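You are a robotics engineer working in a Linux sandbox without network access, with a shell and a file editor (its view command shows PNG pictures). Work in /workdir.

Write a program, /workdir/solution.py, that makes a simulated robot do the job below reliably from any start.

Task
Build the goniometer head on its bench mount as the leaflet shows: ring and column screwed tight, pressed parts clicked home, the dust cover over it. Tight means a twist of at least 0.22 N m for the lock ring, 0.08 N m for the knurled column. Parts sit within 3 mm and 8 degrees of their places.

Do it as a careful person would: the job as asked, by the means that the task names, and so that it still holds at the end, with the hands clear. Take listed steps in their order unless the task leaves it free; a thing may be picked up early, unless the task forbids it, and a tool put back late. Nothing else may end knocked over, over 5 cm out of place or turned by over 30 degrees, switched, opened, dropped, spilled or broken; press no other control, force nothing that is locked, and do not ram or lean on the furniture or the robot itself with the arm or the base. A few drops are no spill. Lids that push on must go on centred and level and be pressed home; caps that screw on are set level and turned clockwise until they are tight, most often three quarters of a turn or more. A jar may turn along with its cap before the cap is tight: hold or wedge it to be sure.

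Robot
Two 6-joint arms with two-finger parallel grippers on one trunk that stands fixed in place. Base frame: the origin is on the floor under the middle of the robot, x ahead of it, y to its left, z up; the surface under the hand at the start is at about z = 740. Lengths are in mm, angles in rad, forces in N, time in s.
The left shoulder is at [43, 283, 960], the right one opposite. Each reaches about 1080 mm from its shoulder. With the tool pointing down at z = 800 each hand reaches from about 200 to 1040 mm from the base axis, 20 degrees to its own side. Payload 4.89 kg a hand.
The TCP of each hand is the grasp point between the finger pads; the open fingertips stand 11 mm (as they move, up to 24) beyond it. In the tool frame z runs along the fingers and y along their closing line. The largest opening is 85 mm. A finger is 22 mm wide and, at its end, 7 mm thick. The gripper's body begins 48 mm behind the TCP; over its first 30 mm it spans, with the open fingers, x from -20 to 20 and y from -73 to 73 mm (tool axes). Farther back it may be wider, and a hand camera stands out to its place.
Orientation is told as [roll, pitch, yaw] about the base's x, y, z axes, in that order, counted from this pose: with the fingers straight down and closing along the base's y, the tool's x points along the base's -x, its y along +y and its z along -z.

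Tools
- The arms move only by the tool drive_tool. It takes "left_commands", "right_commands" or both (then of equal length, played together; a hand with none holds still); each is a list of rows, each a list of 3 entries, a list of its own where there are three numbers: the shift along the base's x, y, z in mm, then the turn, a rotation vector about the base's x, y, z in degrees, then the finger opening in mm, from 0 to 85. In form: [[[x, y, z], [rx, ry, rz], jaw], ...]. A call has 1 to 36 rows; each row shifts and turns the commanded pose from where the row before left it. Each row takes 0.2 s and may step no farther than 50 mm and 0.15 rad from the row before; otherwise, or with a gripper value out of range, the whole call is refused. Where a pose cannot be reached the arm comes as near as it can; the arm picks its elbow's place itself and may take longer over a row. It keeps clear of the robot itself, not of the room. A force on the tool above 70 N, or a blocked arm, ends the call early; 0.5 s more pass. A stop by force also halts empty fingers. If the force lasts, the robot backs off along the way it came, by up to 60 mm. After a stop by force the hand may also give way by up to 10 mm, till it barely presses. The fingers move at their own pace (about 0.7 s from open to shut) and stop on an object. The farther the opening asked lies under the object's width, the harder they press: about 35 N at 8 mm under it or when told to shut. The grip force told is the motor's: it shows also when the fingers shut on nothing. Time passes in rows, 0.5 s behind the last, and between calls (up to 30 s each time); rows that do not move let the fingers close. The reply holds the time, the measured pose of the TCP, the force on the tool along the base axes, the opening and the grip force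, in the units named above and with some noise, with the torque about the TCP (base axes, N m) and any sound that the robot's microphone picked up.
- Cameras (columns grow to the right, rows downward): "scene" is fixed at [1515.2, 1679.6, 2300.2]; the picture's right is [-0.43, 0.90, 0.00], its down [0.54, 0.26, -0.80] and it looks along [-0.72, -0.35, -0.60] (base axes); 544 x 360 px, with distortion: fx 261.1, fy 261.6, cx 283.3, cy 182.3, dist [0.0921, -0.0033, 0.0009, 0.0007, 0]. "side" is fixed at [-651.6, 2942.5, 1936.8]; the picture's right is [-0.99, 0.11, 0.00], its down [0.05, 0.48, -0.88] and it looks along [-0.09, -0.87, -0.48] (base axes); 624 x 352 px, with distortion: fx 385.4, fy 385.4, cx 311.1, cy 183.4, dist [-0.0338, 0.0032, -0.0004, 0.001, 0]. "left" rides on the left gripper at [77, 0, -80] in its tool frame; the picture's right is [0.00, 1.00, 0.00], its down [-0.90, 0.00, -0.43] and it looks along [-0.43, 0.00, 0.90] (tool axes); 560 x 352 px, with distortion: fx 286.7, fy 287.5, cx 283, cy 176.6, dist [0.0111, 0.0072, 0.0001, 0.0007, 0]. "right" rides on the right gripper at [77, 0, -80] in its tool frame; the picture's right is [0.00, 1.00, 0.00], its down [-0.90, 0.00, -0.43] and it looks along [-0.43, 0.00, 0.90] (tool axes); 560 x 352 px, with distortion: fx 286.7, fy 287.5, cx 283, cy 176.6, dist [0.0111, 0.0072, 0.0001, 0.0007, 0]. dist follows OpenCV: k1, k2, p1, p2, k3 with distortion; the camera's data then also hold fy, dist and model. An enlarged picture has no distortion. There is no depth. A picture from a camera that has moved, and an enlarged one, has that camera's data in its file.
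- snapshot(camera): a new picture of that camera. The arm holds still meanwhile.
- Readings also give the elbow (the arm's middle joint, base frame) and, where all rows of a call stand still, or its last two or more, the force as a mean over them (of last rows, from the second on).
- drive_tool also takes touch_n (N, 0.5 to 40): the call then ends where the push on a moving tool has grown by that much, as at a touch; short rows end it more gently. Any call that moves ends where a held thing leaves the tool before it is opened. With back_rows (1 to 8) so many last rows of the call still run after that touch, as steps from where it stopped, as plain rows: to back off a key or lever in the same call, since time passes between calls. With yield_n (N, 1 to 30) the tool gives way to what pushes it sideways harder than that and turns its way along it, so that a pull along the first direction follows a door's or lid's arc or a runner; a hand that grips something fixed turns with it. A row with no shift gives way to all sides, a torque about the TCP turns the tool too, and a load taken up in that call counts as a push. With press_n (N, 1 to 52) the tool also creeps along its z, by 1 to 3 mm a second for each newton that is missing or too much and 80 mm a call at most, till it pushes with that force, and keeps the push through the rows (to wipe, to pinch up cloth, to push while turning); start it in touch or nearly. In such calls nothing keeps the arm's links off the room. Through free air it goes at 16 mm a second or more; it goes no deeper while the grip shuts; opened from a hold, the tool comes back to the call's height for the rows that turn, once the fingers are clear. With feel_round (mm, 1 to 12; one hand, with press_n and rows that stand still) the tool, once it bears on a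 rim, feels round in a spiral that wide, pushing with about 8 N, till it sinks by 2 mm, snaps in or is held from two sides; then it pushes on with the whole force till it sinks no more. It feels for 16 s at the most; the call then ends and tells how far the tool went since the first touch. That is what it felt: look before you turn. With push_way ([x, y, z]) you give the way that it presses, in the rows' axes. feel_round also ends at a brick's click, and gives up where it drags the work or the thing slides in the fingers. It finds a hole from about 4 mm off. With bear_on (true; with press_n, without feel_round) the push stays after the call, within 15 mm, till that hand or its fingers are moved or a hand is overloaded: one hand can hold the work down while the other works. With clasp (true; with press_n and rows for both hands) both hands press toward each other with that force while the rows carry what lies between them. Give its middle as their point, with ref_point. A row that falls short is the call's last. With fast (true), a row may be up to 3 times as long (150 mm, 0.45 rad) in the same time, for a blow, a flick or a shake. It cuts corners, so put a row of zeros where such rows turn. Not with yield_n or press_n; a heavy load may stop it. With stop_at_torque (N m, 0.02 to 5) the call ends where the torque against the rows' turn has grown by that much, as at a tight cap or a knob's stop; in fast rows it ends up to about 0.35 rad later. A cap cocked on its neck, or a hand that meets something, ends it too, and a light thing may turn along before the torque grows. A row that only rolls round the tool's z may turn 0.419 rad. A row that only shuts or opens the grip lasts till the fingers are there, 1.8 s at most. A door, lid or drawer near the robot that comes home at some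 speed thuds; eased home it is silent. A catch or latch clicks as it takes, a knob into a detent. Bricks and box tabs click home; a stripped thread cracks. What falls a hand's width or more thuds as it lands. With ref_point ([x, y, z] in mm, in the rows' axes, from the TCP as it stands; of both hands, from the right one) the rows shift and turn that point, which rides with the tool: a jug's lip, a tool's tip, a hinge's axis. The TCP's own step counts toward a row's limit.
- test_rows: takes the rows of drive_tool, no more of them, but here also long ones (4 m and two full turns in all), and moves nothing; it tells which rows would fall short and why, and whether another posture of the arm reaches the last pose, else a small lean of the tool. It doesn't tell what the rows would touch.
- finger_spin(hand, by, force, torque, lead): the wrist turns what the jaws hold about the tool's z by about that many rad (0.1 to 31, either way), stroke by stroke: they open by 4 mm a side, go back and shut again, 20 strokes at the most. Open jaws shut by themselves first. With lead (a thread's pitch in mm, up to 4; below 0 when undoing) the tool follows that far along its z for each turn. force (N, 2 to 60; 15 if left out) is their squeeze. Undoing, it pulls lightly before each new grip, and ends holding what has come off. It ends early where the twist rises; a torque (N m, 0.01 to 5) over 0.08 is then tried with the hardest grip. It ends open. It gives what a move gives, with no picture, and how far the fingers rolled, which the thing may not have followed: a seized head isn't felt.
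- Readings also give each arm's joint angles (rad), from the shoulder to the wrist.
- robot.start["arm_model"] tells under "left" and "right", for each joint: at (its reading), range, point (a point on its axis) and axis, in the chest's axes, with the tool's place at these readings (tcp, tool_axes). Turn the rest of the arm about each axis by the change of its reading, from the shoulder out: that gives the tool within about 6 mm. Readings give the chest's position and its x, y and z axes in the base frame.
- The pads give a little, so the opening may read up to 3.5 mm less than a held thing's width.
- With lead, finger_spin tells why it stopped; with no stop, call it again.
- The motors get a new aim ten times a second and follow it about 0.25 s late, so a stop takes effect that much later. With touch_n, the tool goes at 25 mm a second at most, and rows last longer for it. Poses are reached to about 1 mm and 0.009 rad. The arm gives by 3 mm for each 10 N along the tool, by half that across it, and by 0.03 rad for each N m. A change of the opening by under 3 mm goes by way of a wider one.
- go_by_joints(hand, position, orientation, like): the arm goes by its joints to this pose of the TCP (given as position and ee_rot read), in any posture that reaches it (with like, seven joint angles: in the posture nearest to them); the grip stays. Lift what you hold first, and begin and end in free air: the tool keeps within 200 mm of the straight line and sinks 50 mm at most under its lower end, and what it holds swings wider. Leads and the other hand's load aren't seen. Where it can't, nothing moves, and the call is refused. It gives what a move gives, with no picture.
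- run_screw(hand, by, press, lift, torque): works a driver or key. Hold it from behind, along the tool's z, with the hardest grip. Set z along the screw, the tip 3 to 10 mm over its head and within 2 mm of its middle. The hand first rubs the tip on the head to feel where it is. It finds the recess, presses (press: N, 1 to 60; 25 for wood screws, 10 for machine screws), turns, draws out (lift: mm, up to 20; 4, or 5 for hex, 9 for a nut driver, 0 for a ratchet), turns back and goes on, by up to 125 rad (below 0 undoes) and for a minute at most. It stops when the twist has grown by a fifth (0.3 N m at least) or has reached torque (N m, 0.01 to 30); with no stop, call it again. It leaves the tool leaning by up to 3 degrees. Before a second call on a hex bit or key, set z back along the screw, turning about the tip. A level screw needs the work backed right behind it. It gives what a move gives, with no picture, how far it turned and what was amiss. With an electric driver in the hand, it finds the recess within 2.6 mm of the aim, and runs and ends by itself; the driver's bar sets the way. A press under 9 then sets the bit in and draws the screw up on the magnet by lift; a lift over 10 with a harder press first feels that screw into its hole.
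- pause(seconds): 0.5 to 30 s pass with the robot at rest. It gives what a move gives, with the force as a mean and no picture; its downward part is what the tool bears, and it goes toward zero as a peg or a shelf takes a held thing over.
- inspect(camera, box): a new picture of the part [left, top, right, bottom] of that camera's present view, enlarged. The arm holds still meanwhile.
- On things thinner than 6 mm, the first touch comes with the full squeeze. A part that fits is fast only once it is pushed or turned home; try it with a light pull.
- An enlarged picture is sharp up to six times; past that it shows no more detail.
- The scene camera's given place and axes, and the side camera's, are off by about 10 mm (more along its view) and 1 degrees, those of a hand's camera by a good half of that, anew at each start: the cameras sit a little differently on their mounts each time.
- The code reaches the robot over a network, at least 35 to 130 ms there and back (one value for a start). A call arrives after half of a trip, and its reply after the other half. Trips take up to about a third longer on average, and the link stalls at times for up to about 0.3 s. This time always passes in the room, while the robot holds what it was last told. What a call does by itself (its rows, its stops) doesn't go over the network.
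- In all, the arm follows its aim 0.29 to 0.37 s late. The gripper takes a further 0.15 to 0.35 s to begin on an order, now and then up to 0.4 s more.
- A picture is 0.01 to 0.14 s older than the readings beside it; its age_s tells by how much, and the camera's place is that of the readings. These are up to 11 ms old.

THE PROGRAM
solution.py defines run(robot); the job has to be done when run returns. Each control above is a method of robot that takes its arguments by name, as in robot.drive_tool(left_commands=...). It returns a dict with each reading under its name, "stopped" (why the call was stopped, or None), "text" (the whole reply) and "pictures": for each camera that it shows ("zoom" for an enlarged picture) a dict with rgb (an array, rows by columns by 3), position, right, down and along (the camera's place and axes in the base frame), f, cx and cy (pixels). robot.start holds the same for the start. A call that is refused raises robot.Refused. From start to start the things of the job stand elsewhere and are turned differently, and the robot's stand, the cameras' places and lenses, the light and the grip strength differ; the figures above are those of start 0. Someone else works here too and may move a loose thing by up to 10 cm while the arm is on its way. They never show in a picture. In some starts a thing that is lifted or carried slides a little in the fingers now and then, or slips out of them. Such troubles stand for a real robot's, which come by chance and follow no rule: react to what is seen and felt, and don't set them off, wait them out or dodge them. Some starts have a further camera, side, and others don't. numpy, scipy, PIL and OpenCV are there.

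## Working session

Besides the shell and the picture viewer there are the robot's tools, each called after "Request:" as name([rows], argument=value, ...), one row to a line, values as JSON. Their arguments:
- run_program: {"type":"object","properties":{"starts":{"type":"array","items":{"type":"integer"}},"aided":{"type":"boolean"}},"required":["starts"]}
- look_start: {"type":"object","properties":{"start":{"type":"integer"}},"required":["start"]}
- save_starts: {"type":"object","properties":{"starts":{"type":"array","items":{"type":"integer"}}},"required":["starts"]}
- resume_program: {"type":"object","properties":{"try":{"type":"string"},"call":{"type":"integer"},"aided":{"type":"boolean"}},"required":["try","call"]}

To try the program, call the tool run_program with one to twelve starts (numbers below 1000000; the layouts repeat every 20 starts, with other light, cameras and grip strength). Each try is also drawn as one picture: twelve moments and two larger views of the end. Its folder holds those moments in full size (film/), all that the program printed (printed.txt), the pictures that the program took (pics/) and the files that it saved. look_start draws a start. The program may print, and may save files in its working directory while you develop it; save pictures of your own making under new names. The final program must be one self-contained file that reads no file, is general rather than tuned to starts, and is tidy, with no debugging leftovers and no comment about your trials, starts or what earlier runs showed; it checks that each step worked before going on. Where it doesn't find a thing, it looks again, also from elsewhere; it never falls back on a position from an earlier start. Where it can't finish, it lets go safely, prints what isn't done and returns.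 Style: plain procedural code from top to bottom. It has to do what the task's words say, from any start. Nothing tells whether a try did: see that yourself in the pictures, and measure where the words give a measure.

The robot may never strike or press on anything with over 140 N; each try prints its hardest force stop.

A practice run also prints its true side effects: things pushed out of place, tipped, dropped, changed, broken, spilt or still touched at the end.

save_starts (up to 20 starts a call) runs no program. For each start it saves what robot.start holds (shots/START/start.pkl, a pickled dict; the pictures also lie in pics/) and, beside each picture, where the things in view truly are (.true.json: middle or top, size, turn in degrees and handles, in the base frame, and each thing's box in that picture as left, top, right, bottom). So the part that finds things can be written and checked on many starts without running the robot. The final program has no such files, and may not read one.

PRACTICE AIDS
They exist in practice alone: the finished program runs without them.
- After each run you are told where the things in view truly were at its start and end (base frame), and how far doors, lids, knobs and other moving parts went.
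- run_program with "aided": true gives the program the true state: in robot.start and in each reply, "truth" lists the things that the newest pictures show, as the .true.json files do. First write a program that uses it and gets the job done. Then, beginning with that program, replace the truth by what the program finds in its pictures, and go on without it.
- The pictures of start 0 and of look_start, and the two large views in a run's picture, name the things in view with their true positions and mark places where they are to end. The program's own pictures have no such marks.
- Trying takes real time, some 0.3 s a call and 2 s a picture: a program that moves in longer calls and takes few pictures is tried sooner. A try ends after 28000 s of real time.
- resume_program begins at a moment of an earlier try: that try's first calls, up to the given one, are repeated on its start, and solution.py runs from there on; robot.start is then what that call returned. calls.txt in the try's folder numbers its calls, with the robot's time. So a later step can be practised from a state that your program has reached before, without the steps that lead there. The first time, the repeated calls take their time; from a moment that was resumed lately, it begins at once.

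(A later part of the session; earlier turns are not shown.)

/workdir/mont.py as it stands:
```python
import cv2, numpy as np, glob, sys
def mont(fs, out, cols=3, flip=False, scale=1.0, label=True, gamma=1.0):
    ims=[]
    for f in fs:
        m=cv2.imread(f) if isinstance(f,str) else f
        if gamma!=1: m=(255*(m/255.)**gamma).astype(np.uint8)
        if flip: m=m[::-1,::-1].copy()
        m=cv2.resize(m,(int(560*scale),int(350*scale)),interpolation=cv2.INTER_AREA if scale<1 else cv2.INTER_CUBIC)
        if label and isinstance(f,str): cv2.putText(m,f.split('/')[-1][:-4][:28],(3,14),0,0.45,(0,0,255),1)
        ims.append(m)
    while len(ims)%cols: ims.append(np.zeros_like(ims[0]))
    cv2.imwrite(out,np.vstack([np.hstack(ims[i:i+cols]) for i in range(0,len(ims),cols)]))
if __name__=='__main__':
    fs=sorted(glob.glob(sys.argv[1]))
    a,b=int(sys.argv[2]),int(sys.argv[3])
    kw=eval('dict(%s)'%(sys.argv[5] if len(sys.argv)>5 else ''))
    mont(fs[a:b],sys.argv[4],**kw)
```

```bash
cd /workdir && cat src/b_vision.py
```

```text
# ---------------------------------------------------------------- pictures

def view_of(picture, tool, offset, opening):
    """A picture with its camera's pose, and the fingers that may hide things in it."""
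    boxes = [np.array(list(itertools.product(*b.reshape(3, 2)))) for b in hand_boxes(opening)[:5]]
    boxes[4][:, 2] = boxes[4][:, 2].clip(-45, None)
    return dict(rgb=picture["rgb"], f=picture["f"], centre=np.array([picture["cx"], picture["cy"]]) - 0.5,
                T=tool @ CAMERA @ offset, fingers=[(b, tool) for b in boxes],
                blockers=[([np.unique(ConvexHull(b).equations, axis=0) for b in boxes], tool)])


def project(view, points):
    q = put(inv(view["T"]), points)
    return view["centre"] + view["f"] * q[..., :2] / np.maximum(q[..., 2:], 1)


def on_plane(view, pixels, z):
    """Where the rays of these pixels meet the level plane at height z."""
    flat = (np.asarray(pixels, float) - view["centre"]) / view["f"]
    rays = np.concatenate([flat, np.ones_like(flat[..., :1])], -1) @ view["T"][:3, :3].T
    eye = view["T"][:3, 3]
    return eye + rays * (z - eye[2]) / rays[..., 2:]


def inside(view, pixels, margin=3):
    height, width = view["rgb"].shape[:2]
    return (pixels > margin).all(-1) & (pixels < (width - 1 - margin, height - 1 - margin)).all(-1)


def gradients(view):
    """Colour gradients as a share of the brightness round about."""
    if "gradients" not in view:
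        smooth = cv2.GaussianBlur(view["rgb"].astype(np.float32), (0, 0), 0.8)
        level = 8 * (cv2.GaussianBlur(smooth, (0, 0), 6) + 20)
        view["gradients"] = cv2.Sobel(smooth, -1, 1, 0) / level, cv2.Sobel(smooth, -1, 0, 1) / level
    return view["gradients"]


def hidden(hulls, points, eye):
    covered = np.zeros(len(points), bool)
    for planes in hulls:
        start = points @ planes[:, :3].T + planes[:, 3] + 0.03
        slope = (eye - points) @ planes[:, :3].T
        t = -start / np.where(np.abs(slope) < 1e-9, 1e-9, slope)
        covered |= np.where(slope < 0, t, 0).max(1).clip(0) < np.where(slope >= 0, t, 1).min(1)
    return covered


def visible_edges(shape, T, view, most=900):
    """Edge points that the view shows, each with the normal of the plane through edge and eye."""
    eye = put(inv(T), view["T"][:3, 3])
    edges = shape["edges"]
    sight = eye - edges[:, :3]
    rows = [edges[(edges[:, 6:9] * sight).sum(1) * (edges[:, 9:] * sight).sum(1) <= 0]]
    for at, r0, z0, r1, z1 in shape["cones"]:
        e = eye - at
        c = (r0 + (r1 - r0) / (z1 - z0) * (e[2] - z0)) / max(norm(e[:2]), 1e-6)
        if abs(c) < 0.9 and z1 - z0 > 1.7:
            for a in math.atan2(e[1], e[0]) + np.array([-1, 1]) * math.acos(c):
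                out = np.array([math.cos(a), math.sin(a), 0])
                rows.append(straight_edge(at + out * r0 + [0, 0, z0], at + out * r1 + [0, 0, z1], shape["step"]))
    rows = np.vstack(rows)
    rows = rows[::1 + len(rows) // most]
    rows = rows[~hidden(shape["hulls"], rows[:, :3], eye)]
    normals = np.cross(rows[:, 3:6], rows[:, :3] - eye)
    size = norm(normals, axis=1)
    points = put(T, rows[:, :3])
    keep = size > 0.25 * norm(rows[:, :3] - eye, axis=1)
    for hulls, B in view["blockers"]:
        keep &= ~hidden(hulls, put(inv(B), points), put(inv(B), view["T"][:3, 3]))
    return points[keep], normals[keep] / size[keep, None] @ T[:3, :3].T


def measure(shape, T, view, reach):
    """Per edge point: place, normal, offset (mm) of the picture's nearest edge, and its strength."""
    points, normals = visible_edges(shape, T, view)
    pixels = project(view, points)
    keep = inside(view, pixels)
    if keep.sum() < 5:
        return np.zeros((0, 3)), np.zeros((0, 3)), np.zeros(0), np.zeros(0)
    points, normals, pixels = points[keep], normals[keep], pixels[keep]
    across = (normals @ view["T"][:3, :3])[:, :2]
    mm = put(inv(view["T"]), points)[:, 2] / view["f"] * norm(across, axis=1)
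    across /= norm(across, axis=1)[:, None]
    along = across[:, ::-1] * [-1, 1]
    span = max(1.5, reach / np.median(mm))
    steps = np.arange(-math.ceil(span) - 1, math.ceil(span) + 2)
    gx, gy = 0, 0
    for aside in (-2, 0, 2):
        at = (pixels[:, None] + steps[:, None] * across[:, None] + aside * along[:, None]).astype(np.float32)
        gx, gy = (g + cv2.remap(image, at, None, cv2.INTER_LINEAR) / 3 for g, image in zip((gx, gy), gradients(view)))
    first, second = (norm(gx * d[:, None, :1] + gy * d[:, None, 1:], axis=2) for d in (across, along))
    s = np.maximum(first - second, 0)
    peaks = (s[:, 1:-1] >= s[:, :-2]) & (s[:, 1:-1] > s[:, 2:])
    worth = np.sqrt(s[:, 1:-1]) * peaks * np.exp(-0.5 * (steps[1:-1] / (0.8 * span)) ** 2)
    best = worth.argmax(1) + 1
    low, top, high = (s[np.arange(len(s)), best + k] for k in (-1, 0, 1))
    offsets = steps[best] + np.clip(0.5 * (low - high) / np.minimum(low - 2 * top + high, -1e-9), -0.5, 0.5)
    return points, normals, offsets * mm, np.minimum(top / 0.03, 1) * (worth.max(1) > 0)


def robust_step(J, errors, strengths, scale, slack, gone):
    """Least squares that shrugs off outliers and keeps each unknown within its slack."""
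    stiffness = (0.3 / np.asarray(slack, float)) ** 2
    x = np.zeros(J.shape[1])
    for width in (0.6, 0.4, 0.3, 0.3, 0.3):
        w = strengths / (1 + ((errors - J @ x) / (scale * width)) ** 2)
        x = np.linalg.solve(J.T @ (J * w[:, None]) + np.diag(stiffness), J.T @ (w * errors) - stiffness * gone)
    return x, strengths * np.exp(-0.5 * ((errors - J @ x) / (0.5 * scale)) ** 2)


def fit(shape, T, views, slack, reaches=(2.5, 1.5, 1.0, 0.6, 0.4, 0.4)):
    """Pulls a pose onto the pictures' edges. Returns it with the share of edges that match."""
    start = T
    for reach in reaches:
        points, normals, errors, strengths = map(np.concatenate, zip(*[measure(shape, T, v, reach) for v in views]))
        if len(points) < 12:
            return T, 0.0
        middle = put(T, shape["middle"])
        gone = np.r_[middle - put(start, shape["middle"]), rotation_of(T @ inv(start))]
        J = np.c_[normals, np.cross(points - middle, normals)]
        x, match = robust_step(J, errors, strengths, reach, slack, gone)
        T = frame(*x[:3]) @ turned(x[3:], middle) @ T
    return T, float(match.mean())


def edge_maps(view, zoom):
    """Edge strength for 12 directions, on a copy of the picture scaled by zoom."""
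    if zoom not in view:
        gx, gy = gradients(dict(rgb=cv2.resize(view["rgb"], None, fx=zoom, fy=zoom, interpolation=cv2.INTER_AREA)))
        maps = []
        for c, s, _ in ring_of(24)[:12].astype(np.float32):
            edge = np.maximum(norm(gx * c + gy * s, axis=2) - 1.5 * norm(gy * c - gx * s, axis=2) - 0.004, 0)
            edge /= edge + 0.03
            maps.append(cv2.GaussianBlur(edge, (0, 0), 0.8) - 0.7 * cv2.GaussianBlur(edge, (0, 0), 5))
        view[zoom] = np.pad(maps, ((0, 0), (PAD, PAD), (PAD, PAD)))
    return view[zoom]


def locate(shape, poses, view, radius, grain=0.6):
    """Slides each pose sideways to where its edges match best. Returns (match, pose), best first."""
    depth = put(inv(view["T"]) @ poses[0], shape["middle"])[2]
    zoom = min(1.0, 1.5 ** round(math.log(max(depth, 60) / view["f"] / grain, 1.5)))
    maps = edge_maps(view, zoom)
    r = min(int(radius * view["f"] * zoom / max(depth, 60)) + 1, PAD // 2)
    found = []
    for T in poses:
        points, normals = visible_edges(shape, T, view, 400)
        across = normals @ view["T"][:3, :3]
        bins = np.round(np.arctan2(across[:, 1], across[:, 0]) * 12 / np.pi).astype(int) % 12
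        pixels = np.round((project(view, points) + 0.5) * zoom - 0.5).astype(int) + PAD
        total = np.zeros((2 * r + 1, 2 * r + 1), np.float32)
        for (u, v), k in zip(pixels.tolist(), bins):
            if r <= u < maps.shape[2] - r and r <= v < maps.shape[1] - r:
                total += maps[k, v - r:v + r + 1, u - r:u + r + 1]
        v, u = np.unravel_index(total.argmax(), total.shape)
        middle = put(T, shape["middle"])
        there = on_plane(view, project(view, middle) + np.array([u - r, v - r]) / zoom, middle[2])
        found.append((total[v, u] / max(len(points), 30), frame(*(there - middle)) @ T))
    return sorted(found, key=lambda f: -f[0])


def calibrate(views, mount):
    """How a hand's camera sits on its gripper, from views of the mount. Also gives the mount's pose."""
    shape, offset, own = SHAPES["mount"], np.eye(4), []
    for view in views:
        sight = put(mount, shape["middle"]) - view["T"][:3, 3]
        depths = [frame(*(sight * k / norm(sight))) @ mount for k in range(-24, 25, 4)]
        tries = [fit(shape, T, [view], (20, 20, 20, 0.002, 0.002, 0.1)) for _, T in locate(shape, depths, view, 22)[:2]]
        own.append(max(tries, key=lambda f: f[1])[0])
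    for scale in (30, 3, 1.5, 0.8, 0.5, 0.4, 0.4):
        rows = []
        for view, T in zip(views, own):
            T = T if scale > 1 else mount
            points, normals, errors, strengths = measure(shape, T, view, min(scale, 0.8))
            shared = put(mount @ inv(T), points)
            R, eye = view["T"][:3, :3], view["T"][:3, 3]
            rows.append(np.c_[-normals @ R, -np.cross(shared - eye, normals) @ R, normals[:, :2],
                              np.cross(shared - mount[:3, 3], normals)[:, 2],
                              errors + ((points - shared) * normals).sum(1), strengths])
        rows = np.vstack(rows)
        x, match = robust_step(rows[:, :9], rows[:, 9], rows[:, 10], scale, (5, 5, 5, 0.01, 0.01, 0.01, 50, 50, 0.5),
                               np.r_[offset[:3, 3], rotation_of(offset), 0, 0, 0])
        change = frame(*x[:3]) @ turned(x[3:6])
        own = [view["T"] @ change @ inv(view["T"]) @ T for view, T in zip(views, own)]
        for view in views:
            view["T"] = view["T"] @ change
        offset, mount = offset @ change, frame(*x[6:8]) @ mount @ frame(yaw=math.degrees(x[8]))
    return offset, mount, float(match.mean())
```

```bash
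cd /workdir && cat src/c_finding.py && cat dev.py && cat par.sh f2.py
```

```text
# ---------------------------------------------------------------- what is where

scenery = {}   # board, leaflet
built = {}     # the mount and what is fitted to it
loose = {}     # parts that lie about


def kind_of(name):
    return name.rstrip("12")


def ground(points):
    """Height of the table, the board and its fittings, or the mount, under these points."""
    heights = np.full(len(points), TABLE_Z)
    if "board" in scenery:
        local = put(inv(scenery["board"]), points)[:, :2]
        x, y = local.T
        for low, high in SHAPES["board"]["bounds"]:
            heights[(x > low[0]) & (x < high[0]) & (y > low[1]) & (y < high[1])] = BOARD_Z + high[2]
        distance = norm(points[:, :2] - built["mount"][:2, 3], axis=1)
        heights[distance < 55] = BOARD_Z + 12
        heights[distance < 35] = BOARD_Z + 20
    return heights


def settled(shape, T, rounds=2):
    """The pose in which a part comes to rest near this one."""
    for _ in range(rounds):
        points, middle = put(T, shape["points"][::2]), put(T, shape["middle"])
        lifts = np.c_[points[:, :2] - middle[:2], ground(points) - points[:, 2]]
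        faces = ConvexHull(np.vstack([lifts, [0, 0, -999]])).equations
        faces = faces[faces[:, 2] > 0.05]
        a, b, c, d = faces[np.argmax(faces[:, 3] / faces[:, 2])]
        T = frame(z=-d / c) @ turned(onto([0, 0, 1], [a, b, c]), middle) @ T
    return T


def resting_ways(kind):
    """The orientations in which a part can lie on a flat surface, upright first."""
    shape = SHAPES[kind]
    if "ways" not in shape:
        starts = [pitched(a) for a in (0, 90, 166)]
        if kind not in ROUND:
            starts += [pitched(90) @ frame(yaw=a) for a in (90, 180, 270)]
        shape["ways"] = []
        for T in starts:
            T = settled(shape, T, 6)
            T[:3, 3] -= put(T, shape["middle"]) * [1, 1, 0] + [0, 0, TABLE_Z]
            shape["ways"].append(T)
    return shape["ways"]


def guesses(kind, view, pixel, upright):
    """Poses in which a part of this kind would show at that pixel."""
    shape, poses = SHAPES[kind], []
    if kind == "cover" and upright:
        knob = on_plane(view, pixel, BOARD_Z + 155)
        return [turned(0.16 * a, knob) @ frame(*knob[:2], BOARD_Z - 3) for a in [np.zeros(3), *ring_of(8)]]
    for way in resting_ways(kind)[:1] if upright else resting_ways(kind)[1:]:
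        spot = on_plane(view, pixel, BOARD_Z + put(way, shape["middle"])[2])
        uneven = kind != "mount" and np.ptp(ground(spot + ring_of(16) * (shape["radius"] + 3))) > 0
        symmetric = kind in ROUND and abs(way[2, 2]) > 0.99
        for yaw in range(0, 1 if symmetric else 180 if kind == "upper" and upright else 360, 12):
            T = frame(*spot[:2], BOARD_Z if kind == "mount" else ground(spot[None])[0], yaw) @ way
            tries = [T]
            for shift in ring_of(4) * 7 if uneven else ():
                tipped = frame(*-shift) @ settled(shape, frame(*shift) @ T)
                if all(norm(rotation_of(tipped @ inv(other))) > 0.12 for other in tries):
                    tries.append(tipped)
            poses += tries
    return poses


def colours(view):
    if "colours" not in view:
        smooth = cv2.GaussianBlur(view["rgb"].astype(np.float32) / 255, (0, 0), 1.2)
        hue, strength, light = cv2.split(cv2.cvtColor(smooth, cv2.COLOR_RGB2HSV))
        window = np.ones((int(42 * view["f"] / max(view["T"][2, 3] - BOARD_Z, 120)) | 1,) * 2, np.uint8)
        shade = light / (cv2.morphologyEx(cv2.blur(light, (7, 7)), cv2.MORPH_CLOSE, window) + 1e-3)
        view["colours"] = dict(
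            gold=(hue > 30) & (hue < 52) & (strength > 0.42), orange=(hue > 15) & (hue < 32) & (strength > 0.65),
            red=((hue < 15) | (hue > 345)) & (strength > 0.45), blue=(hue > 205) & (hue < 240) & (strength > 0.42),
            dark=(shade < 0.58) & (strength < 0.4), black=(light < 0.55 * np.median(light)) & (strength < 0.4),
            grey=(shade > 0.4) & (strength < 0.36), bright=(strength > 0.42) & (light > 0.15))
    return view["colours"]


def silhouette(view, pieces):
    """The pixels covered by (corners, pose) pieces."""
    mask = np.zeros(view["rgb"].shape[:2], np.uint8)
    for corners, T in pieces:
        if put(inv(view["T"]) @ T, corners)[:, 2].min() > 30:
            cv2.fillConvexPoly(mask, cv2.convexHull(project(view, put(T, corners)).astype(np.int32)), 1)
    return mask


def likeness(kind, T, view):
    """How well a part explains its patch of the picture: its colour inside and not around, and all edges there."""
    shape = SHAPES[kind]
    per_mm = view["f"] / max(put(inv(view["T"]) @ T, shape["middle"])[2], 60)
    body = silhouette(view, [(corners, T) for corners in shape["corners"][-1 if kind == "cover" else 0:]])
    if body.sum() < 20:
        return 0.0
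    x, y, width, height = cv2.boundingRect(body)
    edge = int(6 * per_mm)
    patch = np.s_[max(y - edge, 0):y + height + edge, max(x - edge, 0):x + width + edge]
    gap = cv2.distanceTransform(1 - body[patch], cv2.DIST_L2, 3) / per_mm
    paint = colours(view)[COLOUR[kind]][patch]
    worth = min(1.0, paint[gap == 0].mean() / 0.6)
    if COLOUR[kind] != "grey":
        worth *= np.clip(1.2 - 1.3 * paint[(gap > 2) & (gap < 5)].sum() / max(((gap > 2) & (gap < 5)).sum(), 1), 0.1, 1)
    drawn = np.ones_like(body)
    pixels = project(view, visible_edges(shape, T, view, 9999)[0])
    worth *= inside(view, project(view, put(T, shape["points"]))).mean() ** 3
    drawn[tuple(np.round(pixels[inside(view, pixels)]).astype(int).T[::-1])] = 0
    near = cv2.distanceTransform(drawn[patch], cv2.DIST_L2, 3) < 1 + 0.7 * shape["step"] * per_mm
    strong = (norm(np.dstack([g[patch] for g in gradients(view)]), axis=2) - 0.03).clip(0, 0.08) * (gap < 3)
    return worth * (strong * near).sum() / max(strong.sum(), 1e-6)


def spots(kind, view):
    """Places, not explained by known things, round which this kind of part may lie: (worth, pixel, point)."""
    height = BOARD_Z + (155 if kind == "cover" else 12)
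    per_mm = view["f"] / max(view["T"][2, 3] - height, 100)
    disc = cv2.getStructuringElement(cv2.MORPH_ELLIPSE, (2 * int(3 * per_mm) + 1,) * 2)
    colour, known = COLOUR[kind], list(view["fingers"])
    if kind not in ("mount", "cover"):
        for name, T in {**scenery, **built, **loose}.items():
            if colour in ("grey", "dark") or name == "leaflet":
                known += [(c, T) for c in SHAPES[kind_of(name)]["corners"][int(name in ("board", "cover")):]]
    taken = silhouette(view, known)
    if colour == "grey":
        rim = silhouette(view, [(SHAPES["board"]["corners"][0], scenery["board"])])
        taken |= colours(view)["bright"] | cv2.morphologyEx(rim, cv2.MORPH_GRADIENT, disc[::2, ::2])
        edges = (norm(np.dstack(gradients(view)), axis=2) - 0.025).clip(0, 0.05) * (1 - cv2.dilate(taken, disc))
        worth = cv2.GaussianBlur(edges * 50, (0, 0), 12 * per_mm)
    else:
        mask = cv2.morphologyEx((1 - taken) & colours(view)[colour], cv2.MORPH_OPEN, disc)
        sigma = per_mm * dict(mount=30, ring=17, cover=8).get(kind, 0.45 * SHAPES[kind]["radius"])
        worth = cv2.GaussianBlur(mask.astype(np.float32), (0, 0), sigma)
    window = np.ones((int(20 * per_mm) | 1,) * 2, np.uint8)
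    peaks = ((worth >= cv2.dilate(worth, window)) & (worth > 0.15)).astype(np.uint8)
    pixels = cv2.connectedComponentsWithStats(cv2.dilate(peaks, disc))[3][1:]
    return [(worth[int(v), int(u)], np.array([u, v]), on_plane(view, (u, v), height)) for u, v in pixels]


def may_lie_at(point, kind):
    if kind == "mount":
        return True
    x, y, _ = put(inv(scenery["leaflet"]), point) if "leaflet" in scenery else (-99, 0, 0)
    return norm(point[:2] - built["mount"][:2, 3]) > 30 and (x < (40 if kind == "cover" else 8) or abs(y) > 215)


def refined(kind, T, views):
    """Fits a guess of a loose part. Returns how well it matches, and the pose."""
    shape = SHAPES[kind]
    if kind == "mount":
        around = project(views[0], put(T, ring_of(360) * -46.5 + [0, 0, 12])).astype(np.float32)
        light = cv2.remap(views[0]["rgb"], around[None], None, cv2.INTER_LINEAR)[0].sum(1)
        label = np.argmax(np.convolve(np.tile(light, 3), np.ones(37), "same")[360:720])
        T, match = fit(shape, T @ frame(yaw=label), views, (20, 20, 8, 0.002, 0.002, 1))
    elif kind == "cover":
        T, match = fit(shape, T, views, (20, 20, 1, 0.1, 0.1, 0.1), (8, 5, 3, 2, 1.2, 1.2))
    else:
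        T, match = fit(shape, T, views, (20, 20, 0.3, 0.02, 0.02, 1), (3, 2, 1.2))
        tries = [fit(shape, start, views, (20, 20, slack, slack / 10, slack / 10, 1), (1.5, 1.0, 0.6, 0.6))
                 for start, slack in ((settled(shape, T), 0.02), (T, 1.0))]
        T, match = max((tries[0][0], tries[0][1]), (tries[1][0], 0.9 * tries[1][1]), key=lambda f: f[1])
    return match * np.mean([likeness(kind, T, view) for view in views]), T


def sightings(kind, views, upright, near=None, together=False):
    """What looks like this kind of part, as (match, kind, pose). With together, all views count at once."""
    places = [(worth, pixel, view) for view in views[:1 if together else None] for worth, pixel, point in spots(kind, view)
              if may_lie_at(point, kind) and (near is None or norm(point[:2] - near[:2]) < 45)]
    shape, found = SHAPES[kind], []
    for _, pixel, view in sorted(places, key=lambda place: -place[0])[:6 if COLOUR[kind] == "grey" else 12]:
        rough = locate(shape, guesses(kind, view, pixel, upright), view, min(0.8 * shape["radius"], 24))
        for worth, T in rough[:4]:
            if worth > max(0.1, 0.75 * rough[0][0]):
                match, T = refined(kind, T, views if together else [view])
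                found.append((match * (1 if upright else 0.85), kind, T))
    return found


def stitched(tiles):
    """One view from four enlarged pictures taken from the same place, evened out in brightness."""
    images = []
    for i, tile in enumerate(tiles):
        height, width = tile["rgb"].shape[:2]
        shift = tiles[0]["centre"] - tile["centre"] - (i % 2 * width, i // 2 * height)
        images.append(cv2.warpAffine(tile["rgb"].astype(np.float32) + 1, np.c_[np.eye(2), shift], (width, height),
                                     borderMode=cv2.BORDER_REPLICATE))
    rows = [np.hstack([a, b * np.median(a[:, -3] / b[:, 2], axis=0)]) for a, b in (images[:2], images[2:])]
    whole = np.vstack([rows[0], rows[1] * np.median(rows[0][-3] / rows[1][2], axis=0)])
    return dict(tiles[0], rgb=whole.clip(0, 255).astype(np.uint8))


def find_scenery(views):
    mount = built["mount"]
    scenery["board"] = fit(SHAPES["board"], mount, views, (20, 20, 0.01, 1e-4, 1e-4, 0.1), (6, 4, 2.5, 1.5, 1))[0]
    shape, most = SHAPES["leaflet"], 40
    for view in views:
        poses = [mount @ frame(x, y, TABLE_Z - BOARD_Z, yaw) for x in (180, 210, 240) for y in range(-150, 151, 30)
                 for yaw in (-2, 0, 2)]
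        poses = [T for T in poses if inside(view, project(view, put(T, shape["points"]))).sum() > 40]
        for _, T in locate(shape, poses, view, 17, 1.2)[:12] if poses else ():
            T, match = fit(shape, T, views, (20, 20, 0.01, 1e-4, 1e-4, 0.1), (4, 2.5, 1.5, 1.2))
            matched = match ** 2 * sum(len(measure(shape, T, v, 1)[0]) for v in views)
            if matched > most and put(inv(mount), T[:3, 3])[0] > 162:
                scenery["leaflet"], most = T, matched
    return most
import glob,pickle,time,sys
exec(''.join(open(f).read() for f in sorted(glob.glob('/workdir/src/*.py'))))
np.set_printoptions(precision=2,suppress=True,linewidth=200)
if 'PAD' not in globals(): PAD=120
CAM0=frame(77,0,-80); CAM0[:3,:3]=Rotation.from_matrix(np.array([[0,1,0],[-0.9028,0,-0.43],[-0.43,0,0.9028]]).T).as_matrix()
def vw(l,D=np.eye(4)):
    return view_of(l['pic'],l[l['hand']],D,l.get('open',(85,85))[l['hand']=='right'])
STARTS=(100,101,103,104,106,107,109,114,115,116,117,118)
def data(k): return pickle.load(open(f'/workdir/runs/013_start{k}/log.pkl','rb'))
def draw(items,view,k=1,gamma=0.7,flip=True):
    m=cv2.resize((255*(view['rgb'][:,:,::-1]/255.)**gamma).astype(np.uint8),None,fx=k,fy=k,interpolation=cv2.INTER_CUBIC)
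    for shape,T in items:
        W,N,e,s=measure(shape,T,view,0.4)
        for (u,v),g in zip(project(view,W),s):
            cv2.circle(m,(int((u+0.5)*k*16-8),int((v+0.5)*k*16-8)),12,(0,255,0) if g>0.5 else (255,0,255),-1,cv2.LINE_AA,4)
    return m[::-1,::-1].copy() if flip else m
def ortho(view, T, box, scale=14, gamma=0.7, grid=5):
    x0,x1,y0,y1=box
    X,Y=np.meshgrid(x0+(np.arange(int((x1-x0)*scale))+0.5)/scale, y1-(np.arange(int((y1-y0)*scale))+0.5)/scale)
    uv=project(view,put(T,np.dstack([X,Y,0*X]))).astype(np.float32)
    m=cv2.remap(view['rgb'],uv[...,0],uv[...,1],cv2.INTER_CUBIC)[:,:,::-1]
    m=(255*(m/255.)**gamma).astype(np.uint8).copy(); o=m.copy()
    for k in range(int(math.ceil(x0/grid))*grid,int(x1)+1,grid):
        u=int((k-x0)*scale); cv2.line(o,(u,0),(u,9999),(0,0,255),1); cv2.putText(m,str(k),(u+1,10),0,0.35,(255,0,0),1); cv2.putText(o,str(k),(u+1,10),0,0.35,(255,0,0),1)
    for k in range(int(math.ceil(y0/grid))*grid,int(y1)+1,grid):
        u=int((y1-k)*scale); cv2.line(o,(0,u),(9999,u),(0,0,255),1); cv2.putText(m,str(k),(1,u-1),0,0.35,(255,0,0),1); cv2.putText(o,str(k),(1,u-1),0,0.35,(255,0,0),1)
    return cv2.addWeighted(m,0.65,o,0.35,0)
from mont import mont
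NAME={'base':'head base','ring':'lock ring','rail':'rail plate','lower':'lower slide','upper':'upper slide','pin':'stop pin','column':'knurled column','cup':'pin cup','sample':'orange sample pin','cover':'dust cover','mount':'bench mount'}
KIND={v:k for k,v in NAME.items()}
def truth_pose(t):
    n=KIND[t['name']]; o={'rail':(0,5),'lower':(-5,0)}.get(n,(0,0))
    return frame(*t['centre'][:2],t['foot_top_z'][0],t['yaw']+90)@frame(-o[0],-o[1])
def centre_of(kind,T):
    P=SHAPES[kind]['points']; return put(T,(P.min(0)+P.max(0))/2)
def survey(k,calibrated=True):
    L=data(k); Ds=pickle.load(open('/workdir/D.pkl','rb'))
    t=[vw(l,Ds[k,l['hand']] if calibrated else np.eye(4)) for l in L if l['tag']=='survey']
    return L,[stitched(t[i:i+4]) for i in range(0,16,4)]
#!/bin/bash
export OMP_NUM_THREADS=1 OPENBLAS_NUM_THREADS=1
s=$1; shift
timeout 540 python3 $s 100 101 103 104 106 107 "$@" > o1.txt 2>&1 &
timeout 540 python3 $s 109 114 115 116 117 118 "$@" > o2.txt 2>&1; wait; cat o1.txt o2.txt
from dev import *
import json
ks=[int(a) for a in sys.argv[1:]] or STARTS
for k in ks:
    scenery.clear(); built.clear(); loose.clear()
    L,vs=survey(k); tr={t['name']:t for t in L[-1]['truth']}; built['mount']=truth_pose(tr['bench mount']); find_scenery(vs)
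    o=[]; TR=L[-1]['truth']
    for kinds in (("cover",),("sample",),("lower",),("upper",),("ring","column"),("pin","cup"),("base","rail")):
        for kind in kinds:
            t1=time.time(); f=sightings(kind,vs,True)
            if kind in('pin','cup','column','sample','ring','base'): f+=sightings(kind,vs,False)
            ts=[t for t in TR if t['name']==NAME[kind]]
            d=lambda T,t:norm(centre_of(kind,T)[:2]-t['centre'][:2])
            good=[max([(q,d(T,t),tilt_of(T)-t['tilt']) for q,_,T in f if d(T,t)<15],default=(0,0,0)) for t in ts]
            bad=max([(q,*T[:2,3]) for q,_,T in f if all(d(T,t)>=15 for t in ts)],default=None)
            who=bad and [KIND.get(t['name'],'') for t in TR if norm(np.array(t['centre'][:2])-bad[1:])<30]
            o.append('%s %s%s'%(kind[:3],' '.join('%.2f'%g[0]+('/%.0f/%.0f'%g[1:] if g[1]>3 or abs(g[2])>12 else '') for g in good),' X%.2f(%s)'%(bad[0],who[0][:3] if who else '%d,%d'%bad[1:]) if bad and bad[0]>0.15 else '')+(' %.0fs'%(time.time()-t1) if time.time()-t1>9 else ''))
            keep=[[max([(q,i) for i,(q,_,T) in enumerate(f) if d(T,t)<15],default=None) for t in ts]]
            for i,g in enumerate(keep[0]):
                if g: o.append((kind+('' if kind!='pin' else str(i+1)),f[g[1]][2]))
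        for x in o:
            if not isinstance(x,str): loose[x[0]]=x[1]
    print(k,' | '.join(x for x in o if isinstance(x,str)),flush=True)
```

```bash
cd /workdir && cat lib1.py lib2.py && cat e1.py && cat e2.py && cat lay.py && cat short.sh
```

```text
import numpy as np, cv2, math, pickle, time
from scipy.spatial.transform import Rotation as Rot
np.set_printoptions(precision=2,suppress=True,linewidth=200)
R0 = np.diag([-1.0, 1.0, -1.0])
S = {}; AIM={}; JAW={'left':85,'right':85}; LOG=[]
inv=np.linalg.inv
_LOG=open('log.txt','w')
def print(*a): _LOG.write(' '.join(map(str,a))+'\n'); _LOG.flush()
def frame(p=(0,0,0), R=None, yaw=0.0):
    T = np.eye(4); T[:3,3] = p
    T[:3,:3] = Rot.from_euler('z', yaw, degrees=True).as_matrix() if R is None else R
    return T
def put(T, P): return np.asarray(P) @ T[:3,:3].T + T[:3,3]
def tool(p,yaw=0,pitch=0,roll=0): return frame(p,Rot.from_euler('xyz',[roll,pitch,yaw],degrees=True).as_matrix()@R0)
CAM=frame((77,0,-80),np.array([[0,1,0],[-0.9028,0,-0.43],[-0.43,0,0.9028]]).T)
def upd(r):
    S.update({k: v for k, v in r.items() if k not in ('pictures',)})
    return r
def pose(h): return frame(S[h+'_position'], Rot.from_euler('xyz', S[h+'_ee_rot']).as_matrix()@R0)
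def begin(robot):
    S['robot']=robot; upd(robot.start)
    for h in JAW: AIM[h]=pose(h); JAW[h]=S[h+'_opening'] if S[h+'_opening']<85 else 85
def drive(h,rows,**kw):
    return upd(S['robot'].drive_tool(**{h+'_commands': [[list(map(float,a)),list(map(float,b)),float(c)] for a,b,c in rows]}, **kw))
Z=[0,0,0]
def move(h, T, jaw=None, step=45, settle=0, again=True, **kw):
    if jaw is not None: JAW[h]=jaw
    d=T[:3,3]-AIM[h][:3,3]; rv=Rot.from_matrix(T[:3,:3]@AIM[h][:3,:3].T).as_rotvec()
    n = max(1, int(math.ceil(max(np.linalg.norm(d)/step, np.linalg.norm(rv)/0.14))))
    rows = [[d/n, np.degrees(rv/n), JAW[h]]]*n+[[Z,Z,JAW[h]]]*settle
    while rows:
        r = drive(h,rows[:36],**kw); rows = rows[36:]
        if r['stopped'] or 'out of reach' in r['text']: break
    AIM[h]=T.copy()
    if r['stopped'] or 'out of reach' in r['text']:
        if 'touch_n' not in kw: print('  short',h,r['stopped'],pose(h)[:3,3],T[:3,3])
        AIM[h]=pose(h)
    elif settle>=3 and again and np.linalg.norm(pose(h)[:3,3]-T[:3,3])>1.8:
        AIM[h]=pose(h); return move(h,T,settle=settle,again=False)
    return r
def home_in(h,T,tol=0.4):
    for i in range(6):
        e=T[:3,3]-pose(h)[:3,3]
        if np.hypot(e[0],e[1])<tol: break
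        drive(h,[[e*[0.8,0.8,0],Z,JAW[h]]]+[[Z,Z,JAW[h]]]*2); AIM[h][:2,3]+=e[:2]*0.8
    print('   home_in',i,T[:3,3]-pose(h)[:3,3])
def shift(h,d,**kw): return move(h,frame(d)@AIM[h],**kw)
def grip(h,jaw):
    JAW[h]=jaw; return drive(h,[[Z,Z,jaw]])
def aim(P, yaw, pitch, dist):
    T=tool(Z,yaw,pitch); T[:3,3]=np.array(P,float)-put(T@CAM,[0,0,dist]); return T
def zoom(h, P, w=94, tag=''):
    q=put(inv(pose(h)@CAM),P); u,v=q[:2]/q[2]*287+[283,176]; hh=w*350/560
    u=np.clip(u,w/2,560-w/2); v=np.clip(v,hh/2,352-hh/2)
    r = upd(S['robot'].inspect(camera=h, box=[int(u-w/2), int(v-hh/2), int(u+w/2), int(v+hh/2)]))
    LOG.append(dict(tag=tag,hand=h,pic=r['pictures']['zoom'],left=pose('left'),right=pose('right'),joints=S[h+'_joint angles'],open=(S['left_opening'],S['right_opening'])))
    return r['pictures']['zoom']
def show(tag,h):
    print(tag,h,S['clock'],S[h+'_position'],S[h+'_ee_rot'],'F',S[h+'_contact_force'],'M',S[h+'_moment'],'op',S[h+'_opening'],S[h+'_grip_force'],'|',' '.join(l for l in S['text'].split('\n') if not l.startswith(('left_','right_','clock','chest','left joints','right joints'))))
def save(): pickle.dump(LOG,open('log.pkl','wb'))
def tip(w): return np.interp(w,[0,12,20,30,40,50,60,85],[23.9,24.3,24.1,23.5,22.3,20.7,18.8,10.8])
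NAME={'base':'head base','ring':'lock ring','rail':'rail plate','lower':'lower slide','upper':'upper slide','pin':'stop pin','column':'knurled column','cup':'pin cup','sample':'orange sample pin','cover':'dust cover','mount':'bench mount'}
OFF={'rail':(0,5),'lower':(-5,0)}
def truth(n,k=0):
    t=[t for t in S['truth'] if t['name']==NAME[n]][k]; o=OFF.get(n,(0,0))
    return frame((*t['centre'][:2],t['foot_top_z'][0]),yaw=t['yaw']+90)@frame((-o[0],-o[1],0))
def tell(cam='scene',names=None):
    upd(S['robot'].snapshot(camera=cam))
    for t in S['truth']:
        if names is None or t['name'] in [NAME[n] for n in names]: print('    T',t['name'],t['centre'],t['foot_top_z'],'yaw',t['yaw'],'tilt',t['tilt'],{k:v for k,v in t.items() if k not in('name','centre','foot_top_z','yaw','tilt','size','box')})
def park(h):
    s=1 if h=='left' else -1
    p=AIM[h][:3,3].copy(); p[2]=max(p[2],1000); move(h,frame(p,AIM[h][:3,:3])); move(h,tool((450,s*380,1050)))
def yaw_of(T): return np.degrees(np.arctan2(T[1,0],T[0,0]))
def pick(h,T,w,at,yaw,extra=14):
    G=T@tool((at[0],at[1],at[2]+tip(w)),yaw)
    up=G.copy(); up[2,3]=990
    move(h,up,jaw=w+extra); move(h,frame((0,0,30))@G); move(h,G,step=10,settle=3)
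    P=pose(h)
    grip(h,max(0,w-9)); show('grip',h)
    H=inv(P)@T; nominal=inv(G)@T; H[1,3]=nominal[1,3]; H[:3,:3]=nominal[:3,:3]
    shift(h,(0,0,20),step=10); move(h,up)
    return H
def over(h,H,T,dz,settle=3):
    G=T@inv(H); up=G.copy(); up[2,3]=990
    move(h,up); move(h,frame((0,0,dz+20))@G); move(h,frame((0,0,dz))@G,step=10,settle=settle); home_in(h,frame((0,0,dz))@G)
def part(h,H,T0): 
    T=inv(T0)@pose(h)@H; return np.r_[T[:3,3],np.degrees(Rot.from_matrix(T[:3,:3]).as_rotvec())]
def brief(tag,h,H,T0):
    print(tag,'t%.1f'%S['clock'],part(h,H,T0),'F',S[h+'_contact_force'],'M',S[h+'_moment'],'op',S[h+'_opening'],S[h+'_grip_force'],'|',' '.join(l for l in S['text'].split('\n') if not l.startswith(('left_','right_','clock','chest','left joints','right joints'))))
def step(h,d,n=1,hold=3,**kw):
    r=drive(h,[[np.array(d)/n,Z,JAW[h]]]*n+[[Z,Z,JAW[h]]]*hold,**kw)
    AIM[h]=frame(d)@AIM[h]
    if r['stopped']: AIM[h]=pose(h)
def down(h,H,T,lim=30,dz=1.0,n=30):
    for i in range(n):
        step(h,(0,0,-dz)); brief(' dn',h,H,T)
        if S[h+'_contact_force'][2]>lim or S['stopped']: break
def release(h,w,extra=10):
    AIM[h]=pose(h) if False else AIM[h]
    grip(h,w+extra); shift(h,(0,0,30),step=10)
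    p=AIM[h][:3,3].copy(); p[2]=990; move(h,frame(p,AIM[h][:3,:3]))
def fetch(h,n,w,at,yaw,k=0,round_=False,extra=14,squeeze=12):
    for i in range(3):
        tell(names=[]); 
        if not any(t['name']==NAME[n] for t in S['truth']): tell(h,names=[])
        T=truth(n,k)
        if round_: T=frame(T[:3,3])
        y=yaw
        if not round_ and abs((yaw_of(T)+y+180)%360-180)>90:
            if n=='upper': T=T@frame(yaw=180)
            else: y=yaw+180
        G=T@tool((at[0],at[1],at[2]+tip(w)),y)
        up=G.copy(); up[2,3]=990
        move(h,up,jaw=w+extra); move(h,frame((0,0,30))@G); move(h,G,step=10,settle=3)
        P=pose(h)
        grip(h,max(0,w-squeeze)); show('grip '+n,h)
        H=inv(P)@T; nominal=inv(G)@T; H[1,3]=nominal[1,3]; H[:3,:3]=nominal[:3,:3]
        shift(h,(0,0,20),step=10); move(h,up,step=30,settle=2)
        if S[h+'_grip_force']>3: return H
        print('LOST',n)
def turn(h,deg,n=1,hold=3,dz=0,**kw):
    r=drive(h,[[[0,0,dz/n],[0,0,deg/n],JAW[h]]]*n+[[Z,Z,JAW[h]]]*hold,**kw)
    AIM[h][:3,:3]=frame(yaw=deg)[:3,:3]@AIM[h][:3,:3]; AIM[h][2,3]+=dz
    if r['stopped']: AIM[h]=pose(h)
def press(h,H,T,n,rows=8,**kw):
    drive(h,[[Z,Z,JAW[h]]]*rows,press_n=n,**kw); brief(' press%g'%n,h,H,T); AIM[h]=pose(h)
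def pull(h,H,T,n=4):
    for i in range(n):
        step(h,(0,0,1.5)); brief(' up',h,H,T)
    for i in range(n+4):
        step(h,(0,0,-1.5)); brief(' dn',h,H,T)
        if S[h+'_contact_force'][2]>4: break
def touch(h,H,T,dz,f=3):
    move(h,frame((0,0,dz-(pose(h)@H)[2,3]+T[2,3]))@AIM[h],step=2,touch_n=f); brief(' touch',h,H,T)
def mountframe(n='mount'):
    tell(names=[n]); T=truth(n); T[2,3]=748; return T
def unload(h,H,T):
    for i in range(4):
        F=np.array(S[h+'_contact_force'])
        if np.linalg.norm(F)<3: break
        step(h,F*[0.15,0.15,0.45]); brief(' unload',h,H,T)
def roll(h,a,per,jaw,dz=0,**kw):
    n=max(1,int(math.ceil(abs(a)/per))); j=S[h+'_joint angles'][6]
    r=drive(h,[[[0,0,dz/n],[0,0,-np.degrees(a/n)],jaw]]*n,**kw); JAW[h]=jaw
    return S[h+'_joint angles'][6]-j
def spin(h,H,T,w,n,stop,fast,name):
    total=0
    for k in range(n):
        grip(h,w+7); roll(h,-2.9-S[h+'_joint angles'][6],0.41,w+7); grip(h,0); brief(' regrip',h,H,T)
        a=min(5.8,max(0,fast-total))
        if a>0.1: total+=roll(h,a,0.41,0,dz=-a/6.28,stop_at_torque=stop); brief(' fast %.2f'%total,h,H,T)
        if a<5.7 and not S['stopped']: total+=roll(h,min(3.5,5.8-a),0.1,0,stop_at_torque=stop); brief(' slow %.2f'%total,h,H,T)
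        st=S['stopped']; tell(names=[name])
        if st: break
    AIM[h]=pose(h)
def run(robot):
    begin(robot); park('right'); h='left'
    H=fetch(h,'base',26,(0,0,8),90,squeeze=26)
    T=mountframe()@frame((0,0,32))
    over(h,H,T,9); brief('over',h,H,T); touch(h,H,T,-1); press(h,H,T,12); unload(h,H,T)
    release(h,26); tell(names=['base'])
    H=fetch(h,'ring',50,(0,0,5),0,round_=True,squeeze=50)
    T=mountframe()@frame((0,0,26))
    over(h,H,T,38); move(h,frame((0,0,-29))@AIM[h],step=8); touch(h,H,T,0); step(h,(0,0,-1))
    spin(h,H,T,50,8,0.12,23,'ring')
    for i in range(14):
        turn(h,-2,hold=1); m=[]
        for j in range(3): drive(h,[[Z,Z,0]]); m.append(S[h+'_moment'][2])
        print('  tight',part(h,H,T)[5],m)
    tell(names=['ring','mount'])
    release(h,50,12)
    H=fetch(h,'rail',30,(0,0,1),90,squeeze=30)
    T=mountframe('base')@frame((0,0,56))
    over(h,H,T,9); touch(h,H,T,-1); press(h,H,T,18); unload(h,H,T)
    release(h,30); tell(names=['rail'])
    H=fetch(h,'lower',50,(-5,0,2.5),90,squeeze=50)
    T=mountframe('base')@frame((0,0,63),yaw=yaw_of(truth('rail'))-yaw_of(truth('base')))
    over(h,H,T@frame((0,33,0)),3); touch(h,H,T@frame((0,33,0)),-2,2); step(h,(0,0,0.3)); brief('on',h,H,T)
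    move(h,frame(-T[:3,1]*36)@AIM[h],step=4,touch_n=6); brief('in',h,H,T); unload(h,H,T)
    release(h,50); tell(names=['lower'])
    H=fetch(h,'pin',12,(5,0,19),0,k=0,round_=True,squeeze=12)
    T=mountframe('base')@frame(yaw=yaw_of(truth('rail'))-yaw_of(truth('base')))@frame((0,21.5,57),yaw=90)
    over(h,H,T,9); brief('over',h,H,T); zoom(h,T[:3,3],140); touch(h,H,T,-1); press(h,H,T,14); unload(h,H,T)
    release(h,12,8); tell(names=['pin','lower'])
    H=fetch(h,'upper',30,(-11,0,2.5),0,squeeze=30)
    T=mountframe('base')@frame((0,0,75),yaw=yaw_of(truth('rail'))-yaw_of(truth('base')))
    over(h,H,T@frame((-33,0,0)),3); zoom(h,T[:3,3],200); touch(h,H,T@frame((-33,0,0)),-2,2); step(h,(0,0,0.3)); brief('on',h,H,T)
    move(h,frame(T[:3,0]*25)@AIM[h],step=4,touch_n=6); brief('in',h,H,T)
    grip(h,36); step(h,-T[:3,0]*8); grip(h,0); H=H@frame((8,0,0))
    move(h,frame(T[:3,0]*11)@AIM[h],step=2,touch_n=6); brief('in',h,H,T); unload(h,H,T); zoom(h,T[:3,3],200)
    release(h,30,6); tell(names=['upper','pin'])
    k=[i for i,t in enumerate(t for t in S['truth'] if t['name']=='stop pin') if t['centre'][2]<790][0]
    H=fetch(h,'pin',12,(-5,0,19),0,k=k,round_=True,squeeze=12)
    T=mountframe('base')@frame(yaw=yaw_of(truth('rail'))-yaw_of(truth('base')))@frame((-21.5,0,69))
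    over(h,H,T,9); brief('over',h,H,T); zoom(h,T[:3,3],140); touch(h,H,T,-1); press(h,H,T,14,feel_round=3); unload(h,H,T)
    release(h,12,8); tell(names=['pin','upper'])
    park(h); h='right'
    H=fetch(h,'column',22,(0,0,14),0,round_=True,squeeze=22)
    T=mountframe('upper')@frame((0,0,87)); T=frame(T[:3,3])
    over(h,H,T,11); brief('over',h,H,T); touch(h,H,T,0); down(h,H,T,3); zoom(h,T[:3,3],140)
    spin(h,H,T,22,12,0.06,100,'column')
    for i in range(14):
        turn(h,-3,hold=1); m=[]
        for j in range(3): drive(h,[[Z,Z,0]]); m.append(S[h+'_moment'][2])
        print('  tight',part(h,H,T)[5],m,S['text'].split('\n')[-1][:40] if 'heard' in S['text'] else '')
        if i%4==1: tell(names=['column','rail'])
    AIM[h]=pose(h); release(h,22,10)
    H=fetch(h,'cup',18,(0,0,2),0,round_=True,squeeze=18)
    T=mountframe('column')@frame((0,0,111)); T=frame(T[:3,3])
    over(h,H,T,9); brief('over',h,H,T); touch(h,H,T,-1); down(h,H,T,18); zoom(h,T[:3,3],140); unload(h,H,T)
    release(h,18,8); tell(names=['cup']); zoom(h,T[:3,3],94)
    H=fetch(h,'sample',12,(0,0,6),0,round_=True,squeeze=12)
    T=mountframe('cup')@frame((0,0,125)); T=frame(T[:3,3])
    over(h,H,T,3); brief('over',h,H,T); zoom(h,T[:3,3],140); touch(h,H,T,-6); down(h,H,T,12); zoom(h,T[:3,3],140); unload(h,H,T)
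    step(h,(0,0,1.5)); brief('up',h,H,T); step(h,(0,0,1.5)); brief('up',h,H,T); step(h,(0,0,-3)); brief('dn',h,H,T)
    release(h,12,8); tell(names=['sample','cup']); zoom(h,T[:3,3],94)
    for y,p in ((0,0),(0,-30),(90,0),(-90,0)): move(h,aim(T[:3,3]-[0,0,40],y,p,260),settle=3,jaw=85); zoom(h,T[:3,3]-[0,0,40],200,'all')
    print(robot.test_rows(right_commands=[[[400,0,0],Z,50],[[0,400,0],Z,50]]))
    print(robot.test_rows(right_commands=[[[0,0,10],Z,50]]))
    save()
TR={}
def note():
    for t in S['truth']:
        if 'centre' in t and 'size' in t: TR[(t['name'],)+tuple(round(c/15) for c in t['centre'][:2]) if t['name']=='stop pin' else t['name']]=t
def shot(h,box,tag):
    r=upd(S['robot'].inspect(camera=h,box=box)); note()
    LOG.append(dict(tag=tag,hand=h,box=box,pic=r['pictures']['zoom'],left=pose('left'),right=pose('right')))
def both(L,R):
    rows={}
    n=max(int(math.ceil(np.linalg.norm(T[:3,3]-AIM[h][:3,3])/45)) for h,T in (('left',L),('right',R)))+1
    for h,T in (('left',L),('right',R)):
        rows[h+'_commands']=[[list((T[:3,3]-AIM[h][:3,3])/n),Z,85]]*n+[[Z,Z,85]]*3; AIM[h]=T
    upd(S['robot'].drive_tool(**rows))
def run(robot):
    begin(robot); note()
    for x in (687,437):
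        both(tool((x,190,1060)),tool((x,-210,1060)))
        for h in ('left','right'):
            for v in (0,115):
                for u in (99,283): shot(h,[u,v,u+184,v+115],'survey')
    m=np.array(TR['bench mount']['centre'],float); m[2]=780
    for h,o,s in (('left','right',1),('right','left',-1)):
        move(o,tool((430,-s*400,1080)))
        for T,w in ((tool((m[0]+77,m[1],1030)),190),(aim(m,0,-30,240),240),(tool(m+[0,0,70],60*s),280),(tool(m+[0,0,50],-30*s),300),(tool(m+[0,0,50],-120*s),300),(tool(m+[0,-77*s,200],-90*s),220)):
            move(h,T,settle=3); zoom(h,m-[0,0,10],w,'calib')
        move(h,tool((m[0],m[1],1030)))
        cover=np.array(TR['dust cover']['centre'])
        things=[t for t in TR.values() if t['name'] in NAME.values() and t['name']!='bench mount' and (t['centre'][1]>0)==(s>0)]
        for t in sorted(things,key=lambda t:t['centre'][0]):
            c=np.array(t['centre'],float); w=260 if 'cover' in t['name'] else 120 if max(t['size'])>32 else 94
            move(h,tool((min(c[0]+50,830),c[1],1040)),settle=3); zoom(h,c,w,('A',t))
            move(h,tool((c[0]-50,c[1]-s*90,1040)),settle=3); zoom(h,c,w,('B',t))
            if np.hypot(*(c-cover)[:2])>160 and c[0]<m[0]+170:
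                move(h,tool((c[0],c[1],1000)));move(h,tool((c[0],c[1],c[2]+75)),settle=3); zoom(h,c,int(w*1.6),('C',t)); move(h,tool((c[0],c[1],1040)))
    LOG.append(dict(tag='truth',truth=list(TR.values())))
    save()
import json,glob,sys
def truth(k):
    T={}
    for f in sorted(glob.glob(f'shots/{k}/pics/*.true.json')):
        j=json.load(open(f)); j=j if isinstance(j,list) else j.get('things',j)
        for t in j: T[(t['name'],tuple(t['centre']))]=t
    return list(T.values())
if __name__=='__main__':
    for k in range(20):
        print(k,' '.join('%s(%d,%d,%d%s%s)'%(t['name'].split()[-1][:4] if 'slide' not in t['name'] and 'sample' not in t['name'] else t['name'][:3],*t['centre'][:2],t['foot_top_z'][0],',y%d'%t['yaw'] if t['name'] in('head base','rail plate','lower slide','upper slide') else '',',T%d'%t['tilt'] if t.get('tilt') else '') for t in sorted(truth(k),key=lambda t:t['name']) if 'board' not in t['name'] and 'leaflet' not in t['name']))
#!/bin/bash
sed -e 's/stopped in row [0-9]* ([a-z]* hand): //; s/the force on the tool changed by as much as was asked.*/TOUCH/; s/; the commanded pose.*//; s/  */ /g; s/, / /g' "$@" | grep -v 'short left TOUCH\|short right TOUCH\|T bench' | cut -c1-210
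```

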